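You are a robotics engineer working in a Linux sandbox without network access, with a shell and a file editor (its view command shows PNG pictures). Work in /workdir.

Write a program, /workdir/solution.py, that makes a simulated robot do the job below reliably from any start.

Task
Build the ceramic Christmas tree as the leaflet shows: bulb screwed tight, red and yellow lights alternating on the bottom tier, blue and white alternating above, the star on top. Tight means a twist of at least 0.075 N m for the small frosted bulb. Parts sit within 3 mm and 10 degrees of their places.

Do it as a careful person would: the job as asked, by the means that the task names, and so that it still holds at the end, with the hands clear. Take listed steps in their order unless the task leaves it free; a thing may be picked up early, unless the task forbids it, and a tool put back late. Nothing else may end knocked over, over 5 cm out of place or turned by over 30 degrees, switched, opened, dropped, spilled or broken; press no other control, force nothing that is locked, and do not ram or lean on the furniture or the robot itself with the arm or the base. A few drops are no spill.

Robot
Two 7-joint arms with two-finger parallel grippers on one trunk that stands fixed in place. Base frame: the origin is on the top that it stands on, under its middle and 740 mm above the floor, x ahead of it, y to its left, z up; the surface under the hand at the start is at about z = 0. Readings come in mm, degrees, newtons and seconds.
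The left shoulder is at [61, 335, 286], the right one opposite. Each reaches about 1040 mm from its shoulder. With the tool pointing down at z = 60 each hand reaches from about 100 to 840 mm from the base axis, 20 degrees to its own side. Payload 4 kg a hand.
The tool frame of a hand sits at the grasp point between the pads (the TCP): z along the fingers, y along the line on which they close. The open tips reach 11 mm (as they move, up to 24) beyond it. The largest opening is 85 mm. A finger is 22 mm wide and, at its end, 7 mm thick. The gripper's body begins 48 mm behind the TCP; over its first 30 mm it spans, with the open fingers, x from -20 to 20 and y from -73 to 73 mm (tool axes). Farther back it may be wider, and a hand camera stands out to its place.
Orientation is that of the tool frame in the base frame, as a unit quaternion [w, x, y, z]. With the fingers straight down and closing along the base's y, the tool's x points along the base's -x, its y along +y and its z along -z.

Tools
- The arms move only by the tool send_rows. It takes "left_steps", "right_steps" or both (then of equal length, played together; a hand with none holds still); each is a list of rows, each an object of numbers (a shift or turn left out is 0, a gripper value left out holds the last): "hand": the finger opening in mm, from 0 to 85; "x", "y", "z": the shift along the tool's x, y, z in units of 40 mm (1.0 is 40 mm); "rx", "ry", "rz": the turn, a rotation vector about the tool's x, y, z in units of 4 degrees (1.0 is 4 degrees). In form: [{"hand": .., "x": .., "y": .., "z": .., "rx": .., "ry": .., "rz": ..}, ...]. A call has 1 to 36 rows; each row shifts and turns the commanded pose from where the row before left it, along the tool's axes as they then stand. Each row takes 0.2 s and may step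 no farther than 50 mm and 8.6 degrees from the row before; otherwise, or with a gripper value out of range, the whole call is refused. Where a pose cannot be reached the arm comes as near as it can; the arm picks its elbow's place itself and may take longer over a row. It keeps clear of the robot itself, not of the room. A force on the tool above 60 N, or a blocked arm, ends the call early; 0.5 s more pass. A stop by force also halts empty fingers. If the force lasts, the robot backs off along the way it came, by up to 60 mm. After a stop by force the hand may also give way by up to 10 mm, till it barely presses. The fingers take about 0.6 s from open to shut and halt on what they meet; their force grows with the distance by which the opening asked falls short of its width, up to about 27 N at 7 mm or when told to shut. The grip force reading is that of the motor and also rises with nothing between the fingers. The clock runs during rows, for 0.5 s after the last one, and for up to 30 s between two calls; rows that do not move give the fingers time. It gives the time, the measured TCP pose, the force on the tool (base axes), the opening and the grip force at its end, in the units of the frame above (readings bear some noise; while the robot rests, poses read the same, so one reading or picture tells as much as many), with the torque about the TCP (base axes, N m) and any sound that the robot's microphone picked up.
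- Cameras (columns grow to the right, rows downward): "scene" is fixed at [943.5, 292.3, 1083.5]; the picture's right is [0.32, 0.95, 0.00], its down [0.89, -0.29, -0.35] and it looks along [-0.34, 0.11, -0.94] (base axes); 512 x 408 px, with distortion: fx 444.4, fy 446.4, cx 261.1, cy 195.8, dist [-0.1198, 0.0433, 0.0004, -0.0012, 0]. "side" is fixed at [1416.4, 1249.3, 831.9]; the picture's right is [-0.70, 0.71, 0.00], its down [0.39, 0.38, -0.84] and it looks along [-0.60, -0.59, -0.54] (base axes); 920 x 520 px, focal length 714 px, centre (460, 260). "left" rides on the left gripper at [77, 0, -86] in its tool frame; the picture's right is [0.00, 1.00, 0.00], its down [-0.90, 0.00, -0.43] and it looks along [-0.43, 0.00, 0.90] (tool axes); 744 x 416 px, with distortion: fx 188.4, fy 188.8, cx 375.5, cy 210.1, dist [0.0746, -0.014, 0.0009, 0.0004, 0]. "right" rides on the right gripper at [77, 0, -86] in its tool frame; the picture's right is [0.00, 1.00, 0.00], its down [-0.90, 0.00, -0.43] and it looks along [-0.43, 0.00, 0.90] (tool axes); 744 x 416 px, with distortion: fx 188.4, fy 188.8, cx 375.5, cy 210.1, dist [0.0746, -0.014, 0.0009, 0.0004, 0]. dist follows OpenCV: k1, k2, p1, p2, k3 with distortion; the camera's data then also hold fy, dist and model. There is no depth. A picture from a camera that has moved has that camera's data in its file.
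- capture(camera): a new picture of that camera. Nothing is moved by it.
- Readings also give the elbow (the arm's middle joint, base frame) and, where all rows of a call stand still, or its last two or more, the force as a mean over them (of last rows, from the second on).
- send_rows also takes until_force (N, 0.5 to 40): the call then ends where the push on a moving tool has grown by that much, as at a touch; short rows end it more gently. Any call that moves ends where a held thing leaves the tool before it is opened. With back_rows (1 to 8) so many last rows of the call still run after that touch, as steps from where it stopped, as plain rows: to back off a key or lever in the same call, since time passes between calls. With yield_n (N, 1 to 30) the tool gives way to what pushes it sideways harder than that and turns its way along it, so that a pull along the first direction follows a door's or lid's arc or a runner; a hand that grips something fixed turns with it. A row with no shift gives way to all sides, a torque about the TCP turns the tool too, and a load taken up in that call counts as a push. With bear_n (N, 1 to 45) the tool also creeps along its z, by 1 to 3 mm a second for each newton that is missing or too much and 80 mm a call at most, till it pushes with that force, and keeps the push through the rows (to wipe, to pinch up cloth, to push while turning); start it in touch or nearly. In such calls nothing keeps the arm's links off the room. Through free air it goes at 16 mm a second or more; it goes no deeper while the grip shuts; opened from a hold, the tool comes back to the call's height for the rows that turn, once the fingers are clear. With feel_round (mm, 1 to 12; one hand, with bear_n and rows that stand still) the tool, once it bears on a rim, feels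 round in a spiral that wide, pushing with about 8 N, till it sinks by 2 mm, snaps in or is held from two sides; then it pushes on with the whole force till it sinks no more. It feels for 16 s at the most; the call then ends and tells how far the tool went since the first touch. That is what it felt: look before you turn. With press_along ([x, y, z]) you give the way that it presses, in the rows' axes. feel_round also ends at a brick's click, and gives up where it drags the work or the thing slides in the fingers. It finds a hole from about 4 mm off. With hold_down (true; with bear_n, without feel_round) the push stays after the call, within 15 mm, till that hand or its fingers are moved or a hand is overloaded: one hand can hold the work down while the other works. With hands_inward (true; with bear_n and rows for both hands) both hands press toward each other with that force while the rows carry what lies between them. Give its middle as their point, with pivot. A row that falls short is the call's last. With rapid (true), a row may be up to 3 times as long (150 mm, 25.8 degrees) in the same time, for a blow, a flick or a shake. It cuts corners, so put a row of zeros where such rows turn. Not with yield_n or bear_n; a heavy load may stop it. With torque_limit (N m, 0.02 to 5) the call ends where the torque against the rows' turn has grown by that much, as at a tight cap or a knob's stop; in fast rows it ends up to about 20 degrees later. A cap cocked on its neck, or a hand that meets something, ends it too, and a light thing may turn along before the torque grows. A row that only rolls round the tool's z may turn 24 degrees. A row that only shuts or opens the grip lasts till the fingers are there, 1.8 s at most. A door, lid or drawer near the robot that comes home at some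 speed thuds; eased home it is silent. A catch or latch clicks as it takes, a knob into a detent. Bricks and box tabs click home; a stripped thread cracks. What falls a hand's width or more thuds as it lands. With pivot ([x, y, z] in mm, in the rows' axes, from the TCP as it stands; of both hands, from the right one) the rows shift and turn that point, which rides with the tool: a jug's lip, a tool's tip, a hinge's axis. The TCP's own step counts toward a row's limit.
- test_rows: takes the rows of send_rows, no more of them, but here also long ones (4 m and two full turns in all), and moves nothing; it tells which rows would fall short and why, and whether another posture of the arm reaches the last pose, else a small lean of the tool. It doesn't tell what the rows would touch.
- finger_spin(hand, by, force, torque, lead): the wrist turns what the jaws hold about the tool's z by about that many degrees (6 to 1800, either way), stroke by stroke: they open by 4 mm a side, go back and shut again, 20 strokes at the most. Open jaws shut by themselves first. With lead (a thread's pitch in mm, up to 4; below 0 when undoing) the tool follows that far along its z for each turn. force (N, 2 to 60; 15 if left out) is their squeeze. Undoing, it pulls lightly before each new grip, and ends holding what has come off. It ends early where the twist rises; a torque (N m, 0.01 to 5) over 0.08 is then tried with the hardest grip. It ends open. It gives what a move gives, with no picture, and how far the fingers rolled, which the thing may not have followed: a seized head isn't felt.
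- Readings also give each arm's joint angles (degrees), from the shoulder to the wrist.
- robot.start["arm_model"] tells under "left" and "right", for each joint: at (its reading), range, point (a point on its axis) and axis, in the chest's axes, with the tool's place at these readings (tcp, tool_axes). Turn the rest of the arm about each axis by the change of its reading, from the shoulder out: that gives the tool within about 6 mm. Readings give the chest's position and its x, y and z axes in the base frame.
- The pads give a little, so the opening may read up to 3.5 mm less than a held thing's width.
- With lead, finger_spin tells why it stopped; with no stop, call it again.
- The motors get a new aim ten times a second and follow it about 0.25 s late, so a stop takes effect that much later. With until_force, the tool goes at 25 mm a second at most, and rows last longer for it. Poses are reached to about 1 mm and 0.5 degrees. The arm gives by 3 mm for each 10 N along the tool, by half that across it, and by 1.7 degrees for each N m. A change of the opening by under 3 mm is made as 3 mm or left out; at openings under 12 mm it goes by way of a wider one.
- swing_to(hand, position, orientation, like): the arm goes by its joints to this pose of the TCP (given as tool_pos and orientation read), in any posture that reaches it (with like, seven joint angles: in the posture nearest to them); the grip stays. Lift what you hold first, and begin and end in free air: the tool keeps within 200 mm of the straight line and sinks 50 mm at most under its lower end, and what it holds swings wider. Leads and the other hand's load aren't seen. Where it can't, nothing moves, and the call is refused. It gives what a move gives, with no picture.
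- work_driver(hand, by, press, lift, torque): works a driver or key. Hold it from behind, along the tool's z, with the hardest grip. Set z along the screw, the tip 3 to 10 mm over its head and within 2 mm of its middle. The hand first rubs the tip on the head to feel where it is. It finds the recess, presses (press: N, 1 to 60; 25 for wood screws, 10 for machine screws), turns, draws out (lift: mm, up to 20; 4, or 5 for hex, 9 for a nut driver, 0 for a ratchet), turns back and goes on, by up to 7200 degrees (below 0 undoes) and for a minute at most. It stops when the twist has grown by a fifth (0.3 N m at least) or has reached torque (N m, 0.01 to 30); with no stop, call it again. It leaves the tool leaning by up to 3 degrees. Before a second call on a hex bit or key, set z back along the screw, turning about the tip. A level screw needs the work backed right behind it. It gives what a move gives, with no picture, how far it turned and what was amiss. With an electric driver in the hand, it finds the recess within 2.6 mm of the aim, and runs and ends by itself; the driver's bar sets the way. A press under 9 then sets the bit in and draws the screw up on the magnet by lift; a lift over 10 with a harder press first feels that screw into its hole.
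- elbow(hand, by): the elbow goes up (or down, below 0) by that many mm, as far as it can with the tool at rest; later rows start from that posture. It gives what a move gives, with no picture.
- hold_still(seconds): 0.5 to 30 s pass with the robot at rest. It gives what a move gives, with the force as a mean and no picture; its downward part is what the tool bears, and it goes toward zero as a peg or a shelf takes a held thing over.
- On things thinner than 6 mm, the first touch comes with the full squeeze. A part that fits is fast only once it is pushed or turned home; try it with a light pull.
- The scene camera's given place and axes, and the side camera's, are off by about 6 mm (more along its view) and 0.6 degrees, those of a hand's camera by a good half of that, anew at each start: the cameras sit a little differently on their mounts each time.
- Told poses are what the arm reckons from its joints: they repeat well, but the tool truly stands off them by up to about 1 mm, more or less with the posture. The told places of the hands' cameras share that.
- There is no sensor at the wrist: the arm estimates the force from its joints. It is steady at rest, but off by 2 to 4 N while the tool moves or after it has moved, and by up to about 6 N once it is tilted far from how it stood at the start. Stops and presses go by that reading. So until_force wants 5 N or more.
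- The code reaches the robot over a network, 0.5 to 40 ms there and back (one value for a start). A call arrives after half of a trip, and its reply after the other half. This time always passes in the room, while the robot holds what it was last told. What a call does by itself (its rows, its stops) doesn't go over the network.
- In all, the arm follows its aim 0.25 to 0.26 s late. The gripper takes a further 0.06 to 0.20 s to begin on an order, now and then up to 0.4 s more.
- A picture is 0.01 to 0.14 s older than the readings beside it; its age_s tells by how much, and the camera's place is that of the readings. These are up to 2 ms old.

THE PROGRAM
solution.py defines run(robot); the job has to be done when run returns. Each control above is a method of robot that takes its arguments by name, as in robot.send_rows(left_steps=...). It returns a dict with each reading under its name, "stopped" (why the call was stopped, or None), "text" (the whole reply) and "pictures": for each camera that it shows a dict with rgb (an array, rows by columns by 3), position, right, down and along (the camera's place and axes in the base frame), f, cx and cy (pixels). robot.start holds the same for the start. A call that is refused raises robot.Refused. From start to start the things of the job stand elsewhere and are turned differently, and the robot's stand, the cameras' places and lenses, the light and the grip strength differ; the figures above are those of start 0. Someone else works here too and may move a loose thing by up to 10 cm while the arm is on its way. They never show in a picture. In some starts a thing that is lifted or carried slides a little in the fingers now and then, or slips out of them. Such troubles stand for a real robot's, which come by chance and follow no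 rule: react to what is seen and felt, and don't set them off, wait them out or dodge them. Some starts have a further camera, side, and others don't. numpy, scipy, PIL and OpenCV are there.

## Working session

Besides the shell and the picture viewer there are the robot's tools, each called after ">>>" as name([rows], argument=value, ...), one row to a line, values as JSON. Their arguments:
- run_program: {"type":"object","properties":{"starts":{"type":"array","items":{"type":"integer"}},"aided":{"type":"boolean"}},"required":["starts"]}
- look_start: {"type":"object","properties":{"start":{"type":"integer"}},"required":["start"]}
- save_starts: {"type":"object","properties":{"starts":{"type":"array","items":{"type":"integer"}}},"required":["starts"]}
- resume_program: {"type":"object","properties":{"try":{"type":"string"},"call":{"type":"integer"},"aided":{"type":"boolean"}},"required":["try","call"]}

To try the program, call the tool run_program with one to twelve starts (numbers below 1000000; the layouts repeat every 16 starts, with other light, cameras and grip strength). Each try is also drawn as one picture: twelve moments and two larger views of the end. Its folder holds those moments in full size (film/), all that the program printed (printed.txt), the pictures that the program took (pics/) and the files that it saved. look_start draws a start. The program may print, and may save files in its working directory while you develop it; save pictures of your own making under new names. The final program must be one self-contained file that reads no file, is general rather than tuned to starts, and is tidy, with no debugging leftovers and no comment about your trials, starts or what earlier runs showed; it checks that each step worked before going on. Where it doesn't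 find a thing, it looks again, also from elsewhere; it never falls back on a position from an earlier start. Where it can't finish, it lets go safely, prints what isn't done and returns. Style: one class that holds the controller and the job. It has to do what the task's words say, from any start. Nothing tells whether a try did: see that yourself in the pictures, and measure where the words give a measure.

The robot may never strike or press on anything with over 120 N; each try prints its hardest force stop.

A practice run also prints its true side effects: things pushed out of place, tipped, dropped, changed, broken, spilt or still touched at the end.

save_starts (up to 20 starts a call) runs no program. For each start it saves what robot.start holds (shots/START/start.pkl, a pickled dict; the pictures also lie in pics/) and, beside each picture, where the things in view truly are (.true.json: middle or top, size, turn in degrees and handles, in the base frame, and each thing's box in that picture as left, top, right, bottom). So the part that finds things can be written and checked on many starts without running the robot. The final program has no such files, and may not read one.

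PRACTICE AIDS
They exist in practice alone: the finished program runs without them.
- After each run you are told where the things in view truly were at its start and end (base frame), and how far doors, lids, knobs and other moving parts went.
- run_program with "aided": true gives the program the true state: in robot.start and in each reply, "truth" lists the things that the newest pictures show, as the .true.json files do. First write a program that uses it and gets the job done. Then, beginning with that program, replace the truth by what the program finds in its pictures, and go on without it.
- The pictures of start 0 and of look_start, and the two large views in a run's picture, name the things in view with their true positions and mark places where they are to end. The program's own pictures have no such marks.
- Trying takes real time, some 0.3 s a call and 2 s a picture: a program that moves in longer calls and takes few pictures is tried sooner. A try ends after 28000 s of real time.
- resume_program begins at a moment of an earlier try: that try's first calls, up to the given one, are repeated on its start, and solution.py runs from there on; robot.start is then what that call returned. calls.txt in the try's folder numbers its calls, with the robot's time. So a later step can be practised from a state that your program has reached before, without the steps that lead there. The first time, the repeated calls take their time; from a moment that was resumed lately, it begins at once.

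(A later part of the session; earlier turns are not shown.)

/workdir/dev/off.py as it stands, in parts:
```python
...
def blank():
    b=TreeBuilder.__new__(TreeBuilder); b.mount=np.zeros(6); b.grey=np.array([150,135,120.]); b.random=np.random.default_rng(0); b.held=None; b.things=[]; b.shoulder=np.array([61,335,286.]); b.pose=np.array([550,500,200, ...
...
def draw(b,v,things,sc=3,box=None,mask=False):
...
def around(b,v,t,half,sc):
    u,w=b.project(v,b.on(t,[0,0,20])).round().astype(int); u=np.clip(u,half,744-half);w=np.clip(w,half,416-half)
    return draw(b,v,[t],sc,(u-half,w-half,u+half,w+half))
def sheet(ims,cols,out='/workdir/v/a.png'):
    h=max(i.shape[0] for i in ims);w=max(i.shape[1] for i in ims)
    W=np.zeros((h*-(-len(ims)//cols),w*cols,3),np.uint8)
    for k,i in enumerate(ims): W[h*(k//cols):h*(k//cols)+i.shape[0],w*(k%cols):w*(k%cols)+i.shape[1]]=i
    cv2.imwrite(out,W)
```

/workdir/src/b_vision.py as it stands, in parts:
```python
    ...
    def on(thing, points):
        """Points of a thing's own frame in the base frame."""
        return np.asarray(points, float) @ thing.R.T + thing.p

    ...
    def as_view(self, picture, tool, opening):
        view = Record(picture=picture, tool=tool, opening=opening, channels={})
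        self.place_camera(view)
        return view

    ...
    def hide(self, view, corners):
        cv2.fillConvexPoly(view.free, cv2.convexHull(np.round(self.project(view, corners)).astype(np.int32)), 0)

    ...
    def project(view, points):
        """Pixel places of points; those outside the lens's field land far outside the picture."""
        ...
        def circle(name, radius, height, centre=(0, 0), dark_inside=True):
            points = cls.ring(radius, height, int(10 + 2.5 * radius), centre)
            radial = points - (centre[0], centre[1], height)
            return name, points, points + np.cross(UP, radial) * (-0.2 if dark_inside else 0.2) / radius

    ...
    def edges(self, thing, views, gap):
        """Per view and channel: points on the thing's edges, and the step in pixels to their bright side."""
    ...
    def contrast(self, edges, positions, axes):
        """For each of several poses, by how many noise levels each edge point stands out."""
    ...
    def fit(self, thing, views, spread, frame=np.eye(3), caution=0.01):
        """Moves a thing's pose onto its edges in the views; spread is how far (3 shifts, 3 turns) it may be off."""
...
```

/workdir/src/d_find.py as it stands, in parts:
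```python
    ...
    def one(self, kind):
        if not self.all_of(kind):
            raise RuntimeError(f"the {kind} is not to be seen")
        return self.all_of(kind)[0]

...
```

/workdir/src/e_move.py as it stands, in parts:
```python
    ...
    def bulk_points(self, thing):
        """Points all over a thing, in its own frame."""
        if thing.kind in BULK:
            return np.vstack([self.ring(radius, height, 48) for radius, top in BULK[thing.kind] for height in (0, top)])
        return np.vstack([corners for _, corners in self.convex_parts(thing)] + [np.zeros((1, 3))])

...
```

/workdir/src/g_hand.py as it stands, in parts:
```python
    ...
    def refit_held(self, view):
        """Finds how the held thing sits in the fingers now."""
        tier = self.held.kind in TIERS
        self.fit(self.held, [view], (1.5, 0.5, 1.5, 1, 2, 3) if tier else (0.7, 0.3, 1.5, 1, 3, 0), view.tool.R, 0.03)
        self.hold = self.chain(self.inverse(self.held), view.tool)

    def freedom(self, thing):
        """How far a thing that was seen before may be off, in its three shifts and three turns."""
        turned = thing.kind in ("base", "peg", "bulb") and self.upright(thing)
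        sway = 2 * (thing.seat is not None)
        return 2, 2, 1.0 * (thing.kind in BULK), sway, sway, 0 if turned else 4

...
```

View /workdir/runs/013_start5/film.png

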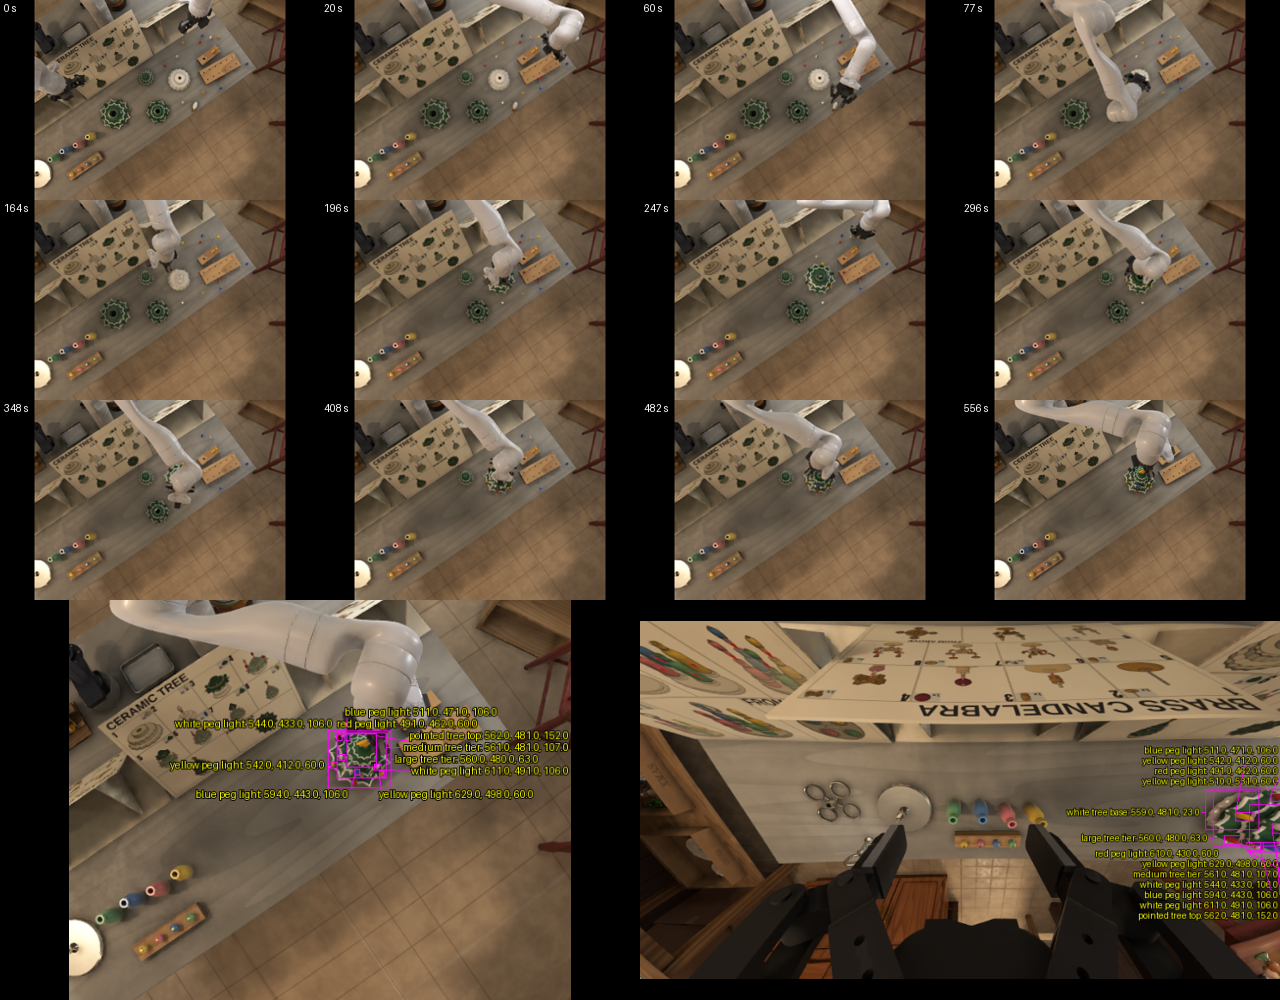

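```bash
cd /workdir; cut -c1-175 runs/013_start0/printed.txt | head -120
```

```text
[33|26] STOCK 11 missing [] cpu 20 []
[33|26] PICK bulb [418.2 621.4  11. ] lying pose [ 434.  652.   28. -117.    0.   -0.] cost 1.1 open 35.6
[59|28]   v11 refit bulb seen 1.00/3.2 d [-1.3  0.6  0. ] [ 0.   0.  -1.8] 
[70|34]   v12 held bulb seen 0.97/2.3 d [-0.1  0.1  2.1] [0.  2.8 0. ]  w 21.6
[70|34]   insert None [461. 659.  28. 120.  -0.   3.] j [-50.  48. -16.  90.  17.  45.  86.]
[72|36]     poke at [ 0.4 -0.1 -0.2] True
[75|39]   v13 refit bulb seen 1.00/3.2 d [-1.8 -1.9  0. ] [-0. -0. -1.] 
[75|39] PICK bulb [441.2 687.5  11. ] lying pose [463. 648.  26. -61.   0. -50.] cost 1.2 open 35.6
[82|41]   v14 refit bulb seen 1.00/3.2 d [-0.5  0.   0. ] [-0.   0.  -0.2] 
[93|47]   v15 held bulb seen 0.96/2.1 d [-1.7 -0.2  2.1] [ 0.  -3.2  0. ]  w 21.2
[93|47]   v15 refit base seen 0.77/2.2 d [1.5 1.  1.4] [0. 0. 0.] err [1.7 0.1 1.4] truetilt 0
[93|47]   insert base [526. 473.  88. -60.   0.  37.] j [-32.  44.  14.  99. -56.  64. -39.]
[97|49]     poke at [ 0.  -0.6 -2.6] False
[99|52]   v16 refit bulb seen 0.74/2.1 d [ 0.4 -1.3  0.1] [-3.8 -2.2  0. ] 
[104|54]   v17 refit base seen 0.84/2.7 d [-1.  -1.1 -0.1] [0. 0. 0.] err [-0.3 -1.1  1.3] truetilt 0
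SPIN {'hand': 'left', 'by': 1000, 'torque': 0.12, 'lead': 2.5, 'force': 20} ['fingers rolled: 892.0', 'strokes: 7', 'stopped: the twist at the wrist rose to the torque asked f
[176|57] STOP the twist at the wrist rose to the torque asked for [0.9, 1.1, -2.5] [ 532.6  460.8   85.1 -274.9    0.7    0.9]
[178|58] PICK bluepeg [533.4 357.2   0. ]  pose [533. 357.  40.  90.   0.  -0.] cost 0.0 open 24.4
[180|60]   v18 refit bluepeg seen 1.00/2.1 d [-0.1  1.3  0. ] [0. 0. 0.] err [-0.7  0.5  0. ] truetilt 0
[190|66]   v19 held bluepeg seen 1.00/2.2 d [-0.2  0.2 -0.6] [-0.1 -0.1 -0. ] err [-0.1  0.4  0.8] truetilt 1 w 12.4
[190|66]   v19 refit tray seen 1.00/3.2 d [-0.3  1.2  0. ] [0. 0. 0.] 
[190|66]   insert tray [619. 590.  50.  90.   0.  -0.] j [-35.  56. -23.  64.  21.  64. 102.]
[194|68]     poke at [-0.5  0.5  2.7] False
[196|71]   v20 refit bluepeg seen 1.00/2.9 d [-0.9  1.7  0. ] [ 1.5 -0.1  0. ] err [-0.1  1.2 -1. ] truetilt 0
[196|71] PICK large [550.4  84.6   0. ]  pose [550.  85.  68.  86.   0.  -0.] cost 0.0 open 72
[200|73]   v21 refit large seen 1.00/2.5 d [0.1 1.5 0.3] [0. 0. 0.] err [-0.5 -0.9 -0.2] truetilt 0
[212|79]   v22 held large seen 0.92/2.5 d [ 0.8  0.1 -0.2] [0.1 1.1 0. ] err [-0.2 -0.8  0.4] truetilt 0 w 52.0
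[212|79]   v22 refit base seen 0.85/2.4 d [-0.7  1.2 -0.6] [0. 0. 0.] err [-1.  -0.8  0.7] truetilt 0
[214|80]   insert base [532. 460. 101.  90.   0.   1.] j [-29.  37. -22.  93.  18.  53.  90.]
[219|82]     poke at [ 0.4 -0.  -0.7] False
[222|85]   v23 refit large seen 0.99/2.7 d [-0.2 -0.3 -0.4] [-0.4  0.1  0.6] err [-1.1 -0.9 -0.2] truetilt 0
[222|85] PICK yellowpeg [690.1 459.7   0. ]  pose [690. 460.  40.  90.   0.  -0.] cost 1.3 open 24.4
[224|87]   v24 refit yellowpeg seen 1.00/2.5 d [-0.1  1.7  0. ] [0. 0. 0.] err [-0.1  0.5  0. ] truetilt 0
[234|93]   v25 held yellowpeg seen 0.98/1.9 d [-0.2  0.3 -0.5] [-0.  0. -0.] err [-0.5  0.6 -0.5] truetilt 0 w 12.4
[234|93]   v25 refit large seen 0.67/2.0 d [0.3 0.2 0. ] [ 0.3 -1.1 -0. ] err [-1.4 -0.9 -0.2] truetilt 0
[234|93]   insert large [495. 522.  82. 121.  -1.  -1.] j [-34.  37. -16.  96.  11.  48.  74.]
[239|95]     poke at [-0.3  0.3  0.3] True
[241|98]   v26 refit yellowpeg seen 1.00/2.4 d [-0.6  0.3  0. ] [1.7 1.2 0. ] err [-0.7  0.1 -0.4] truetilt 0
[241|98] PICK yellowpeg [711.1 493.8   0. ]  pose [710. 496.  40. 120.   0. -14.] cost 1.6 open 24.4
[244|100]   v27 refit yellowpeg seen 1.00/2.5 d [-0.3  0.6  0. ] [0. 0. 0.] err [-0.3 -0.6  0. ] truetilt 0
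[254|106]   v28 held yellowpeg seen 0.96/1.5 d [0.1 0.1 0.6] [-0.1 -0.2  0. ] err [-0.1 -0.5  0.3] truetilt 1 w 12.0
[254|106]   v28 refit large seen 1.00/2.6 d [ 0.7 -0.4 -0.1] [-0.4  0.4  0.1] err [-0.5 -1.  -0.3] truetilt 0
[254|106]   insert large [ 601.  461.   83. -180.    1.  -15.] j [-18.  37.  -2.  97.  -7.  32.  21.]
[258|108]     poke at [ 0.5  0.2 -0.5] False
[261|111]   v29 refit yellowpeg seen 1.00/2.5 d [-0.2  0.3 -0. ] [-0.1  0.6  0. ] err [-0.5  0.1  0.9] truetilt 0
[261|111] PICK yellowpeg [615.3 844.1   0. ]  pose [614. 841.  41.  75.   0.  24.] cost 3.1 open 24.4
[266|113]   v30 refit yellowpeg seen 1.00/2.6 d [0.1 2.1 0. ] [0. 0. 0.] err [0.4 1.1 0. ] truetilt 0
[279|119]   v31 held yellowpeg seen 0.98/1.7 d [-0.8  0.3 -1.3] [-0.  -0.9  0. ] err [-0.2 -1.7  1.5] truetilt 1 w 12.4
[279|119]   v31 refit large seen 0.90/2.4 d [ 0.4 -1.2  1.1] [ 0.   0.3 -0.1] err [ 0.1 -2.2  0.8] truetilt 0
[279|119]   insert large [ 500.  401.   83. -119.    0.   24.] j [-14.  44.  11.  86. -24.  72. -26.]
[284|121]     poke at [ 0.  -0.4 -0.4] False
[286|124]   v32 refit yellowpeg seen 0.99/2.1 d [-0.9 -2.7  0.1] [-4.3  2.  -0. ] err [ 0.  -2.4  1.7] truetilt 0
[286|124] PICK redpeg [430.5 515.7   0. ]  pose [ 431.  516.   40. -120.    0.   -0.] cost 1.1 open 24.4
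[288|126]   v33 refit redpeg seen 1.00/2.2 d [ 0.2 -0.2  0. ] [0. 0. 0.] err [-0.3 -1.6  0. ] truetilt 0
[298|132]   v34 held redpeg seen 1.00/2.2 d [-0.1 -0.  -0.2] [-0.  0. -0.] err [-0.6 -1.1 -0. ] truetilt 1 w 12.0
[298|132]   v34 refit large seen 0.52/1.5 d [-0.7 -0.4  0.1] [-0.8  1.   0.4] err [-0.1 -2.1  0.9] truetilt 0
[298|132]   insert large [ 568.  521.   82. -119.   -0.    1.] j [-11.  43.  18.  83. -15.  56. -28.]
[302|134]     poke at [ 0.6 -0.   1. ] True
[305|137]   v35 refit redpeg seen 1.00/2.8 d [ 0.1 -0.9  0. ] [-0.1  0.   0. ] err [-0.7 -2.9 -0.5] truetilt 0
[305|137] PICK redpeg [481.9 577.6   0. ]  pose [ 481.  575.   40. -105.    0.  -14.] cost 1.9 open 24.4
[308|139]   v36 refit redpeg seen 1.00/2.6 d [-0.   0.4  0. ] [0. 0. 0.] err [-0.1 -1.   0. ] truetilt 0
[320|145]   v37 held redpeg seen 0.94/1.6 d [-0.3  0.2  0.5] [-0.1 -0.9  0. ] err [-0.2 -0.1 -0.5] truetilt 2 w 12.4
[320|145]   v37 refit large seen 0.99/2.2 d [0.  1.1 0.1] [ 1.7 -0.7 -0.1] err [-0.4 -2.   1. ] truetilt 0
[320|145]   insert large [568. 400.  83. 121.  -0. -14.] j [-32.  41. -25.  93.   2.  45.  70.]
[324|147]     poke at [-0.2  0.6 -1.6] True
[327|150]   v38 refit redpeg seen 1.00/2.8 d [-0.3 -0.2  0. ] [ 0.3  0.8 -0. ] err [ 0.1 -1.1  1. ] truetilt 0
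[327|150] PICK redpeg [466.2 782.2   0. ]  pose [466. 782.  40. 120.   0.  -0.] cost 1.6 open 24.4
[331|152]   v39 refit redpeg seen 1.00/2.7 d [-0.7  0.9  0. ] [0. 0. 0.] err [-0.5  0.1  0. ] truetilt 0
[341|158]   v40 held redpeg seen 0.99/1.7 d [-0.5  0.1 -0.7] [ 0.2 -0.8 -0. ] err [-1.1 -1.1 -0.2] truetilt 1 w 12.4
[341|158]   v40 refit large seen 0.59/1.6 d [ 0.   0.3 -0.6] [-0.4 -1.5 -0.4] err [-1.2 -1.5  0.4] truetilt 0
[341|158]   insert large [ 460.  459.   81. -180.    0.   -2.] j [-18.  30.  -1. 108.   1.  42.  16.]
[346|160]     poke at [-0.4  0.6  1.2] True
[348|163]   v41 refit redpeg seen 1.00/2.2 d [-0.7  0.3 -0. ] [0.6 1.5 0. ] err [-1.3 -1.1 -0.9] truetilt 0
[348|163] PICK medium [647.5 281.8   0. ]  pose [ 648.  282.   68. -179.    0.   -0.] cost 0.2 open 58.8
[351|165]   v42 refit medium seen 0.90/2.2 d [-0.2  0.3  0.3] [ 0.   0.  -0.1] err [-0.7 -0.9  0.3] truetilt 0
[361|171]   v43 held medium seen 0.97/2.4 d [ 0.3  0.4 -0.4] [-0.   0.3  0. ] err [-0.4 -1.6  0.2] truetilt 2 w 38.8
[361|171]   v43 refit large seen 0.64/1.7 d [ 0.2 -0.6  0.1] [1.7 1.6 0.3] err [-0.1 -3.   0.5] truetilt 0
[362|172]   insert large [ 533.  456.  147. -164.   -1.    0.] j [-11.  32.   5.  90.  -2.  59.   0.]
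[367|174]     poke at [-0.2  0.9 -0.2] False
[370|177]   v44 refit medium seen 0.90/2.4 d [-0.2  0.4 -0.6] [-1.7 -0.3  0.2] err [-0.3 -1.1  0.8] truetilt 0
[370|177] PICK whitepeg [741.2 452.5   0. ]  pose [ 739.  452.   40. -165.    0.  -14.] cost 2.4 open 24.4
[374|179]   v45 refit whitepeg seen 1.00/3.4 d [-1.   0.5  0. ] [0. 0. 0.] err [-0.9 -1.   0. ] truetilt 0
[383|185]   v46 held whitepeg seen 0.98/2.4 d [0.6 0.1 0.4] [-0.1  1.2  0. ] err [-1.2 -1.  -1.2] truetilt 0 w 12.4
[383|185]   v46 refit medium seen 1.00/2.4 d [0.1 0.7 0.1] [ 0.3 -0.  -0.2] err [-0.2 -0.6  1. ] truetilt 0
[383|185]   insert medium [ 581.  459.  130. -179.   -0.  -12.] j [-18.  31.  -3.  97.  -3.  38.  16.]
[388|187]     poke at [ 0.5  0.2 -1.9] False
[390|190]   v47 refit whitepeg seen 1.00/4.3 d [ 0.4 -0.1  0. ] [ 0.1  0.5 -0. ] err [-0.7 -0.9  1.1] truetilt 0
[390|190] PICK whitepeg [692.1 647.1   0. ]  pose [688. 647.  41. 180.   0. -24.] cost 3.1 open 24.4
[394|192]   v48 refit whitepeg seen 1.00/4.3 d [-0.6  1.4  0. ] [0. 0. 0.] err [-0.6 -0.5  0. ] truetilt 0
[405|198]   v49 held whitepeg seen 0.99/2.3 d [-1.7  0.1  1.5] [-0.3 -6.3  0. ] err [-0.9  0.5 -4.2] truetilt 1 w 12.4
[405|198]   v49 refit medium seen 0.83/1.7 d [ 0.7 -0.3 -0.2] [-0.6 -1.3 -0.5] err [-1.2 -0.7  0.7] truetilt 0
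[405|198]   insert medium [511. 495. 130. -60.   1. -30.] j [ 25.  49.  57.  88. -16.  65. -92.]
[409|200]     poke at [ 0.5 -0.  -3. ] False
[412|203]   v50 refit whitepeg seen 1.00/3.8 d [-0.3 -0.1  0. ] [-0.5 -0.   0. ] err [-1.3 -0.7 -0.1] truetilt 0
[412|203] PICK whitepeg [473.1 745.    0. ]  pose [472. 747.  40. -60.   0.  14.] cost 2.9 open 24.4
[416|205]   v51 refit whitepeg seen 1.00/3.3 d [ 1.7 -0.9  0. ] [0. 0. 0.] err [ 1.8 -1.9  0. ] truetilt 0
[426|211]   v52 held whitepeg seen 0.87/1.6 d [ 0.5  0.4 -0.2] [-0.6  1.4  0. ] err [-0.6 -3.  -0.3] truetilt 1 w 12.4
[426|211]   v52 refit medium seen 0.82/2.1 d [ 0.1 -0.7  0.2] [-0.2  1.3  0.3] err [-0.4 -1.3  0.9] truetilt 0
[426|211]   insert medium [ 510.  417.  129. -119.   -0.   15.] j [ -4.  36.  23.  90. -24.  68. -25.]
[431|213]     poke at [ 0.  -0.4 -1.2] False
[434|216]   v53 refit whitepeg seen 0.97/3.1 d [-1.2 -0.7  0. ] [-1.6  1.5  0. ] err [-1.  -3.   1.1] truetilt 0
[434|216] PICK bluepeg [741.5 543.7   0. ]  pose [ 740.  542.   40. -120.    0.  -14.] cost 2.1 open 24.4
[438|218]   v54 refit bluepeg seen 1.00/2.4 d [-0.8  0.4  0. ] [0. 0. 0.] err [-0.3 -0.8  0. ] truetilt 0
[447|224]   v55 held bluepeg seen 0.93/1.6 d [-0.   0.1  0.7] [ 0.  -0.1  0. ] err [ 0.1 -1.7 -1.7] truetilt 1 w 12.0
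[447|224]   v55 refit medium seen 0.99/2.3 d [-0.   1.1 -0.1] [-0.3 -0.1  0.3] err [-0.5 -1.   0.8] truetilt 0
[447|224]   insert medium [ 557.  501.  130. -119.    1.  -14.] j [  8.  34.  32.  96. -12.  44. -35.]
[452|226]     poke at [-0.4  0.2 -1.6] False
[455|229]   v56 refit bluepeg seen 1.00/2.7 d [-0.2  0.3 -0. ] [ 0.4 -0.2 -0. ] err [-0.1 -1.2  0.4] truetilt 0
[455|229] PICK bluepeg [713.3 836.3   0. ]  pose [ 711.  834.   41. -135.   -0.  -24.] cost 5.1 open 24.4
[459|231]   v57 refit bluepeg seen 1.00/2.4 d [-0.2  0.6  0. ] [0. 0. 0.] err [ 0.1 -0.1  0. ] truetilt 0
[471|237]   v58 held bluepeg seen 0.91/1.5 d [0.7 0.2 0.4] [ 0.   1.8 -0. ] err [-0.1  0.2 -1.1] truetilt 1 w 12.4
[471|237]   v58 refit medium seen 0.71/1.5 d [-1.   0.1 -0. ] [ 0.1  1.6 -0.9] err [-0.7 -1.   0.8] truetilt 0
[471|237]   insert medium [558. 418. 129. 120.   1. -22.] j [-40.  37. -24.  95. -14.  48.  89.]
[475|239]     poke at [ 0.5 -0.3 -0.8] True
[478|242]   v59 refit bluepeg seen 1.00/2.5 d [ 0.1 -0.9  0. ] [-0.4 -0.2 -0. ] err [-0.1 -0.9  0.6] truetilt 0
[478|242] PICK bluepeg [617.9 591.7  10. ]  pose [619. 588.  50. 120.  -1.  15.] cost 2.6 open 24.4
[481|244]   v60 refit bluepeg seen 1.00/2.7 d [-2.3  1.4  0. ] [ 0.9  1.3 -0. ] err [-2.   2.3 -1. ] truetilt 0
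[491|250]   v61 held bluepeg seen 0.89/1.2 d [ 0.2 -0.  -0.7] [ 0.5  0.9 -0. ] err [-3.9 -0.8 -0.6] truetilt 2 w 12.4
[491|250]   v61 refit medium seen 0.63/1.5 d [-0.2 -0.5  0.4] [ 0.4 -0.6 -0.2] err [-0.2 -0.7  1.2] truetilt 0
[491|250]   insert medium [ 485.  459.  130. -180.    1.   16.] j [-11.  38.   7.  84.  -1.  73.  17.]
```

```bash
cd /workdir; export OMP_NUM_THREADS=1; cat >> dev/off.py <<'E'
def load(f):
    d=pickle.load(open(f,'rb')); b=blank(); b.mount,b.grey,b.things,b.held,b.hold,b.pose,b.opening=d['mount'],d['grey'],d['things'],d['held'],d['hold'],d['pose'],d['opening']
    p=dict(d['picture']); p['rgb']=cv2.imdecode(p['rgb'],1); v=b.as_view(p,d['tool'],d['opening']); v.truth=d['truth']; v.call=d['call']
    return b,v
def nearest(b,v,kinds=('peg',)):
    if b.held: return b.held
    return min([t for t in b.things if t.kind in kinds],key=lambda t:np.linalg.norm(t.p[:2]-v.tool.p[:2]))
E
cat > dev/u1.py <<'E'
from off import *
ims=[]
for a in sys.argv[2:]:
    b,v=load(f'runs/{sys.argv[1]}/v{int(a):03d}.pkl'); t=nearest(b,v,('peg','bulb','star'))
    if b.held: b.refit_held(v)
    else: b.fit(t,[v],b.freedom(t))
    ims.append(around(b,v,t,30,8))
print(b.mount)
sheet(ims,4)
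E
python3 dev/u1.py 013_start0 60 61 51 52 32 49 24 25
```

```text
[-0.98  1.25 -4.15 -0.09 -0.07  0.29]
```

View /workdir/v/a.png

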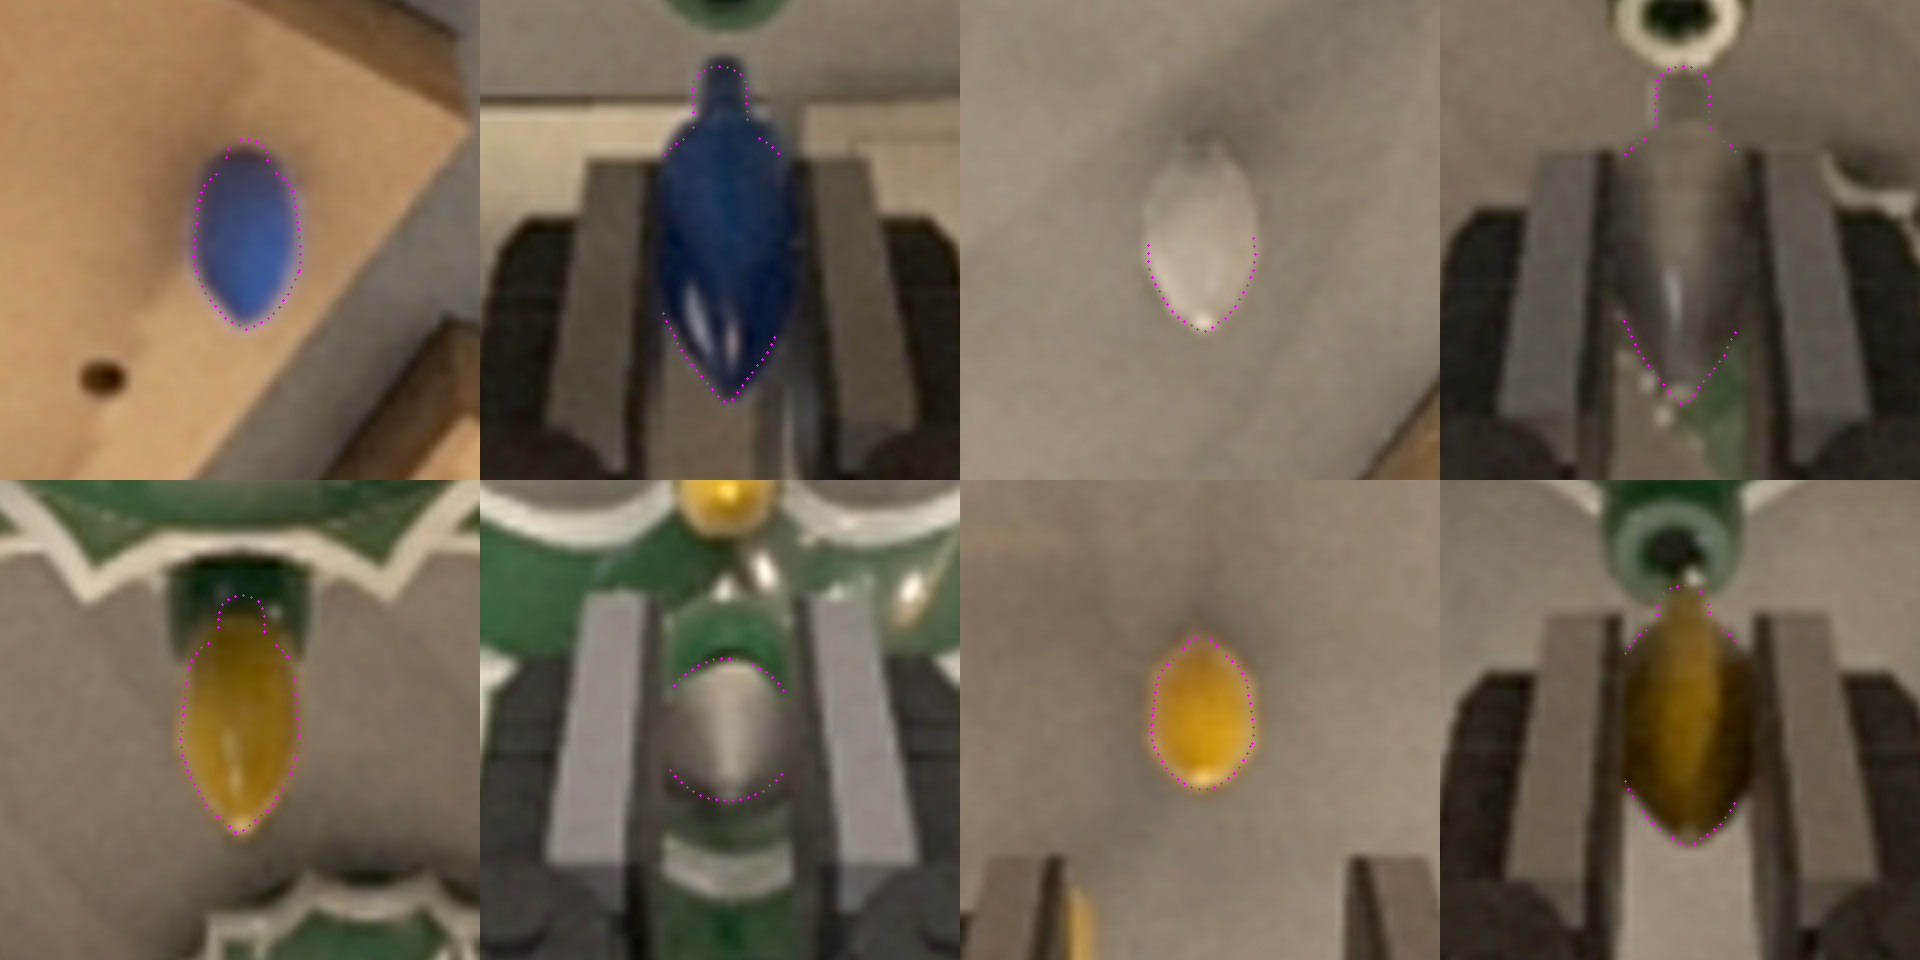

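```bash
cd /workdir; export OMP_NUM_THREADS=1; cat > dev/u2.py <<'E'
from off import *
ims=[]
for a in sys.argv[2:]:
    n,kind=a.split(':'); b,v=load(f'runs/{sys.argv[1]}/v{int(n):03d}.pkl'); t=b.one(kind)
    if b.held and b.held is not t: b.hide(v,b.on(b.held,b.bulk_points(b.held)))
    print(a,b.fit(t,[v],b.freedom(t)),t.p)
    u,w=b.project(v,b.on(t,[0,0,20])).round().astype(int); half=105; u=np.clip(u,half,744-half);w=np.clip(w,half,416-half)
    im=draw(b,v,[],3,mask=True); E=b.edges(t,[v],1); C=b.contrast(E,t.p[None],t.R[None])[0]; P=np.vstack([b.project(v,b.on(t,e[2])) for e in E])
    for c,p in zip(C,(P+.5)*3-.5): cv2.circle(im,tuple(map(int,p.round())),1,(255,0,255) if c>.5 else (255,255,0),-1)
    ims.append(im[(w-half)*3:(w+half)*3,(u-half)*3:(u+half)*3])
sheet(ims,3)
E
python3 dev/u2.py 013_start0 34:large 40:large 43:large 61:medium 74:medium 15:base; grep -h "poke\|==" runs/010_start0/printed.txt | head -3; grep -h "^fine.*stopped\|^==" runs/010_start0/printed.txt | cut -c1-60 | paste - - | head -14
```

```text
34:large 0.5259407808286034 [532.47 458.18  33.44]
40:large 0.586506166890789 [532.57 459.51  32.85]
43:large 0.6347024113608848 [532.78 458.98  32.97]
61:medium 0.6256236952470057 [532.41 458.25  79.23]
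74:medium 0.7071062006112759 [535.15 459.48  78.53]
15:base 0.7653568647788463 [533.75 460.01   1.36]
== (0, 0)
== (0, 1)
== (0, -1)
== (0, 0)	== (0, 1)
== (0, -1)	== (1, 0)
== (-1, 0)	== (0, 1.7)
fine [602.8 457.   82. ] err [ 0.8  0.4 11.9] 0.28 F [1.8, 2	== (0, -1.7)
fine [602.8 453.6  82. ] err [ 0.7 -0.2  1.1] 0.28 F [-0.2, 	== (1.7, 0)
fine [604.5 455.3  82. ] err [-0.6 -0.7 10.1] 0.2 F [0.4, 1.	== (-1.7, 0)
fine [601.1 455.3  82. ] err [-0.9  0.  11.9] 0.2 F [-1.2, 2	== (0, 2.5)
fine [602.8 457.8  82. ] err [ 0.1 -0.1 11.9] 0.28 F [0.8, 0	== (2.5, 0)
fine [605.3 455.3  82. ] err [-1.   0.2 10.6] 0.38 F [-0.2, 	== (-2.5, 0)
fine [600.3 455.3  82. ] err [ 1.  -0.7 10.4] 0.43 F [-0.1, 	== (3.5, 0)
fine [606.3 455.3  82. ] err [ 1.8  0.3 11.9] 0.58 F [-0.4, 	
```

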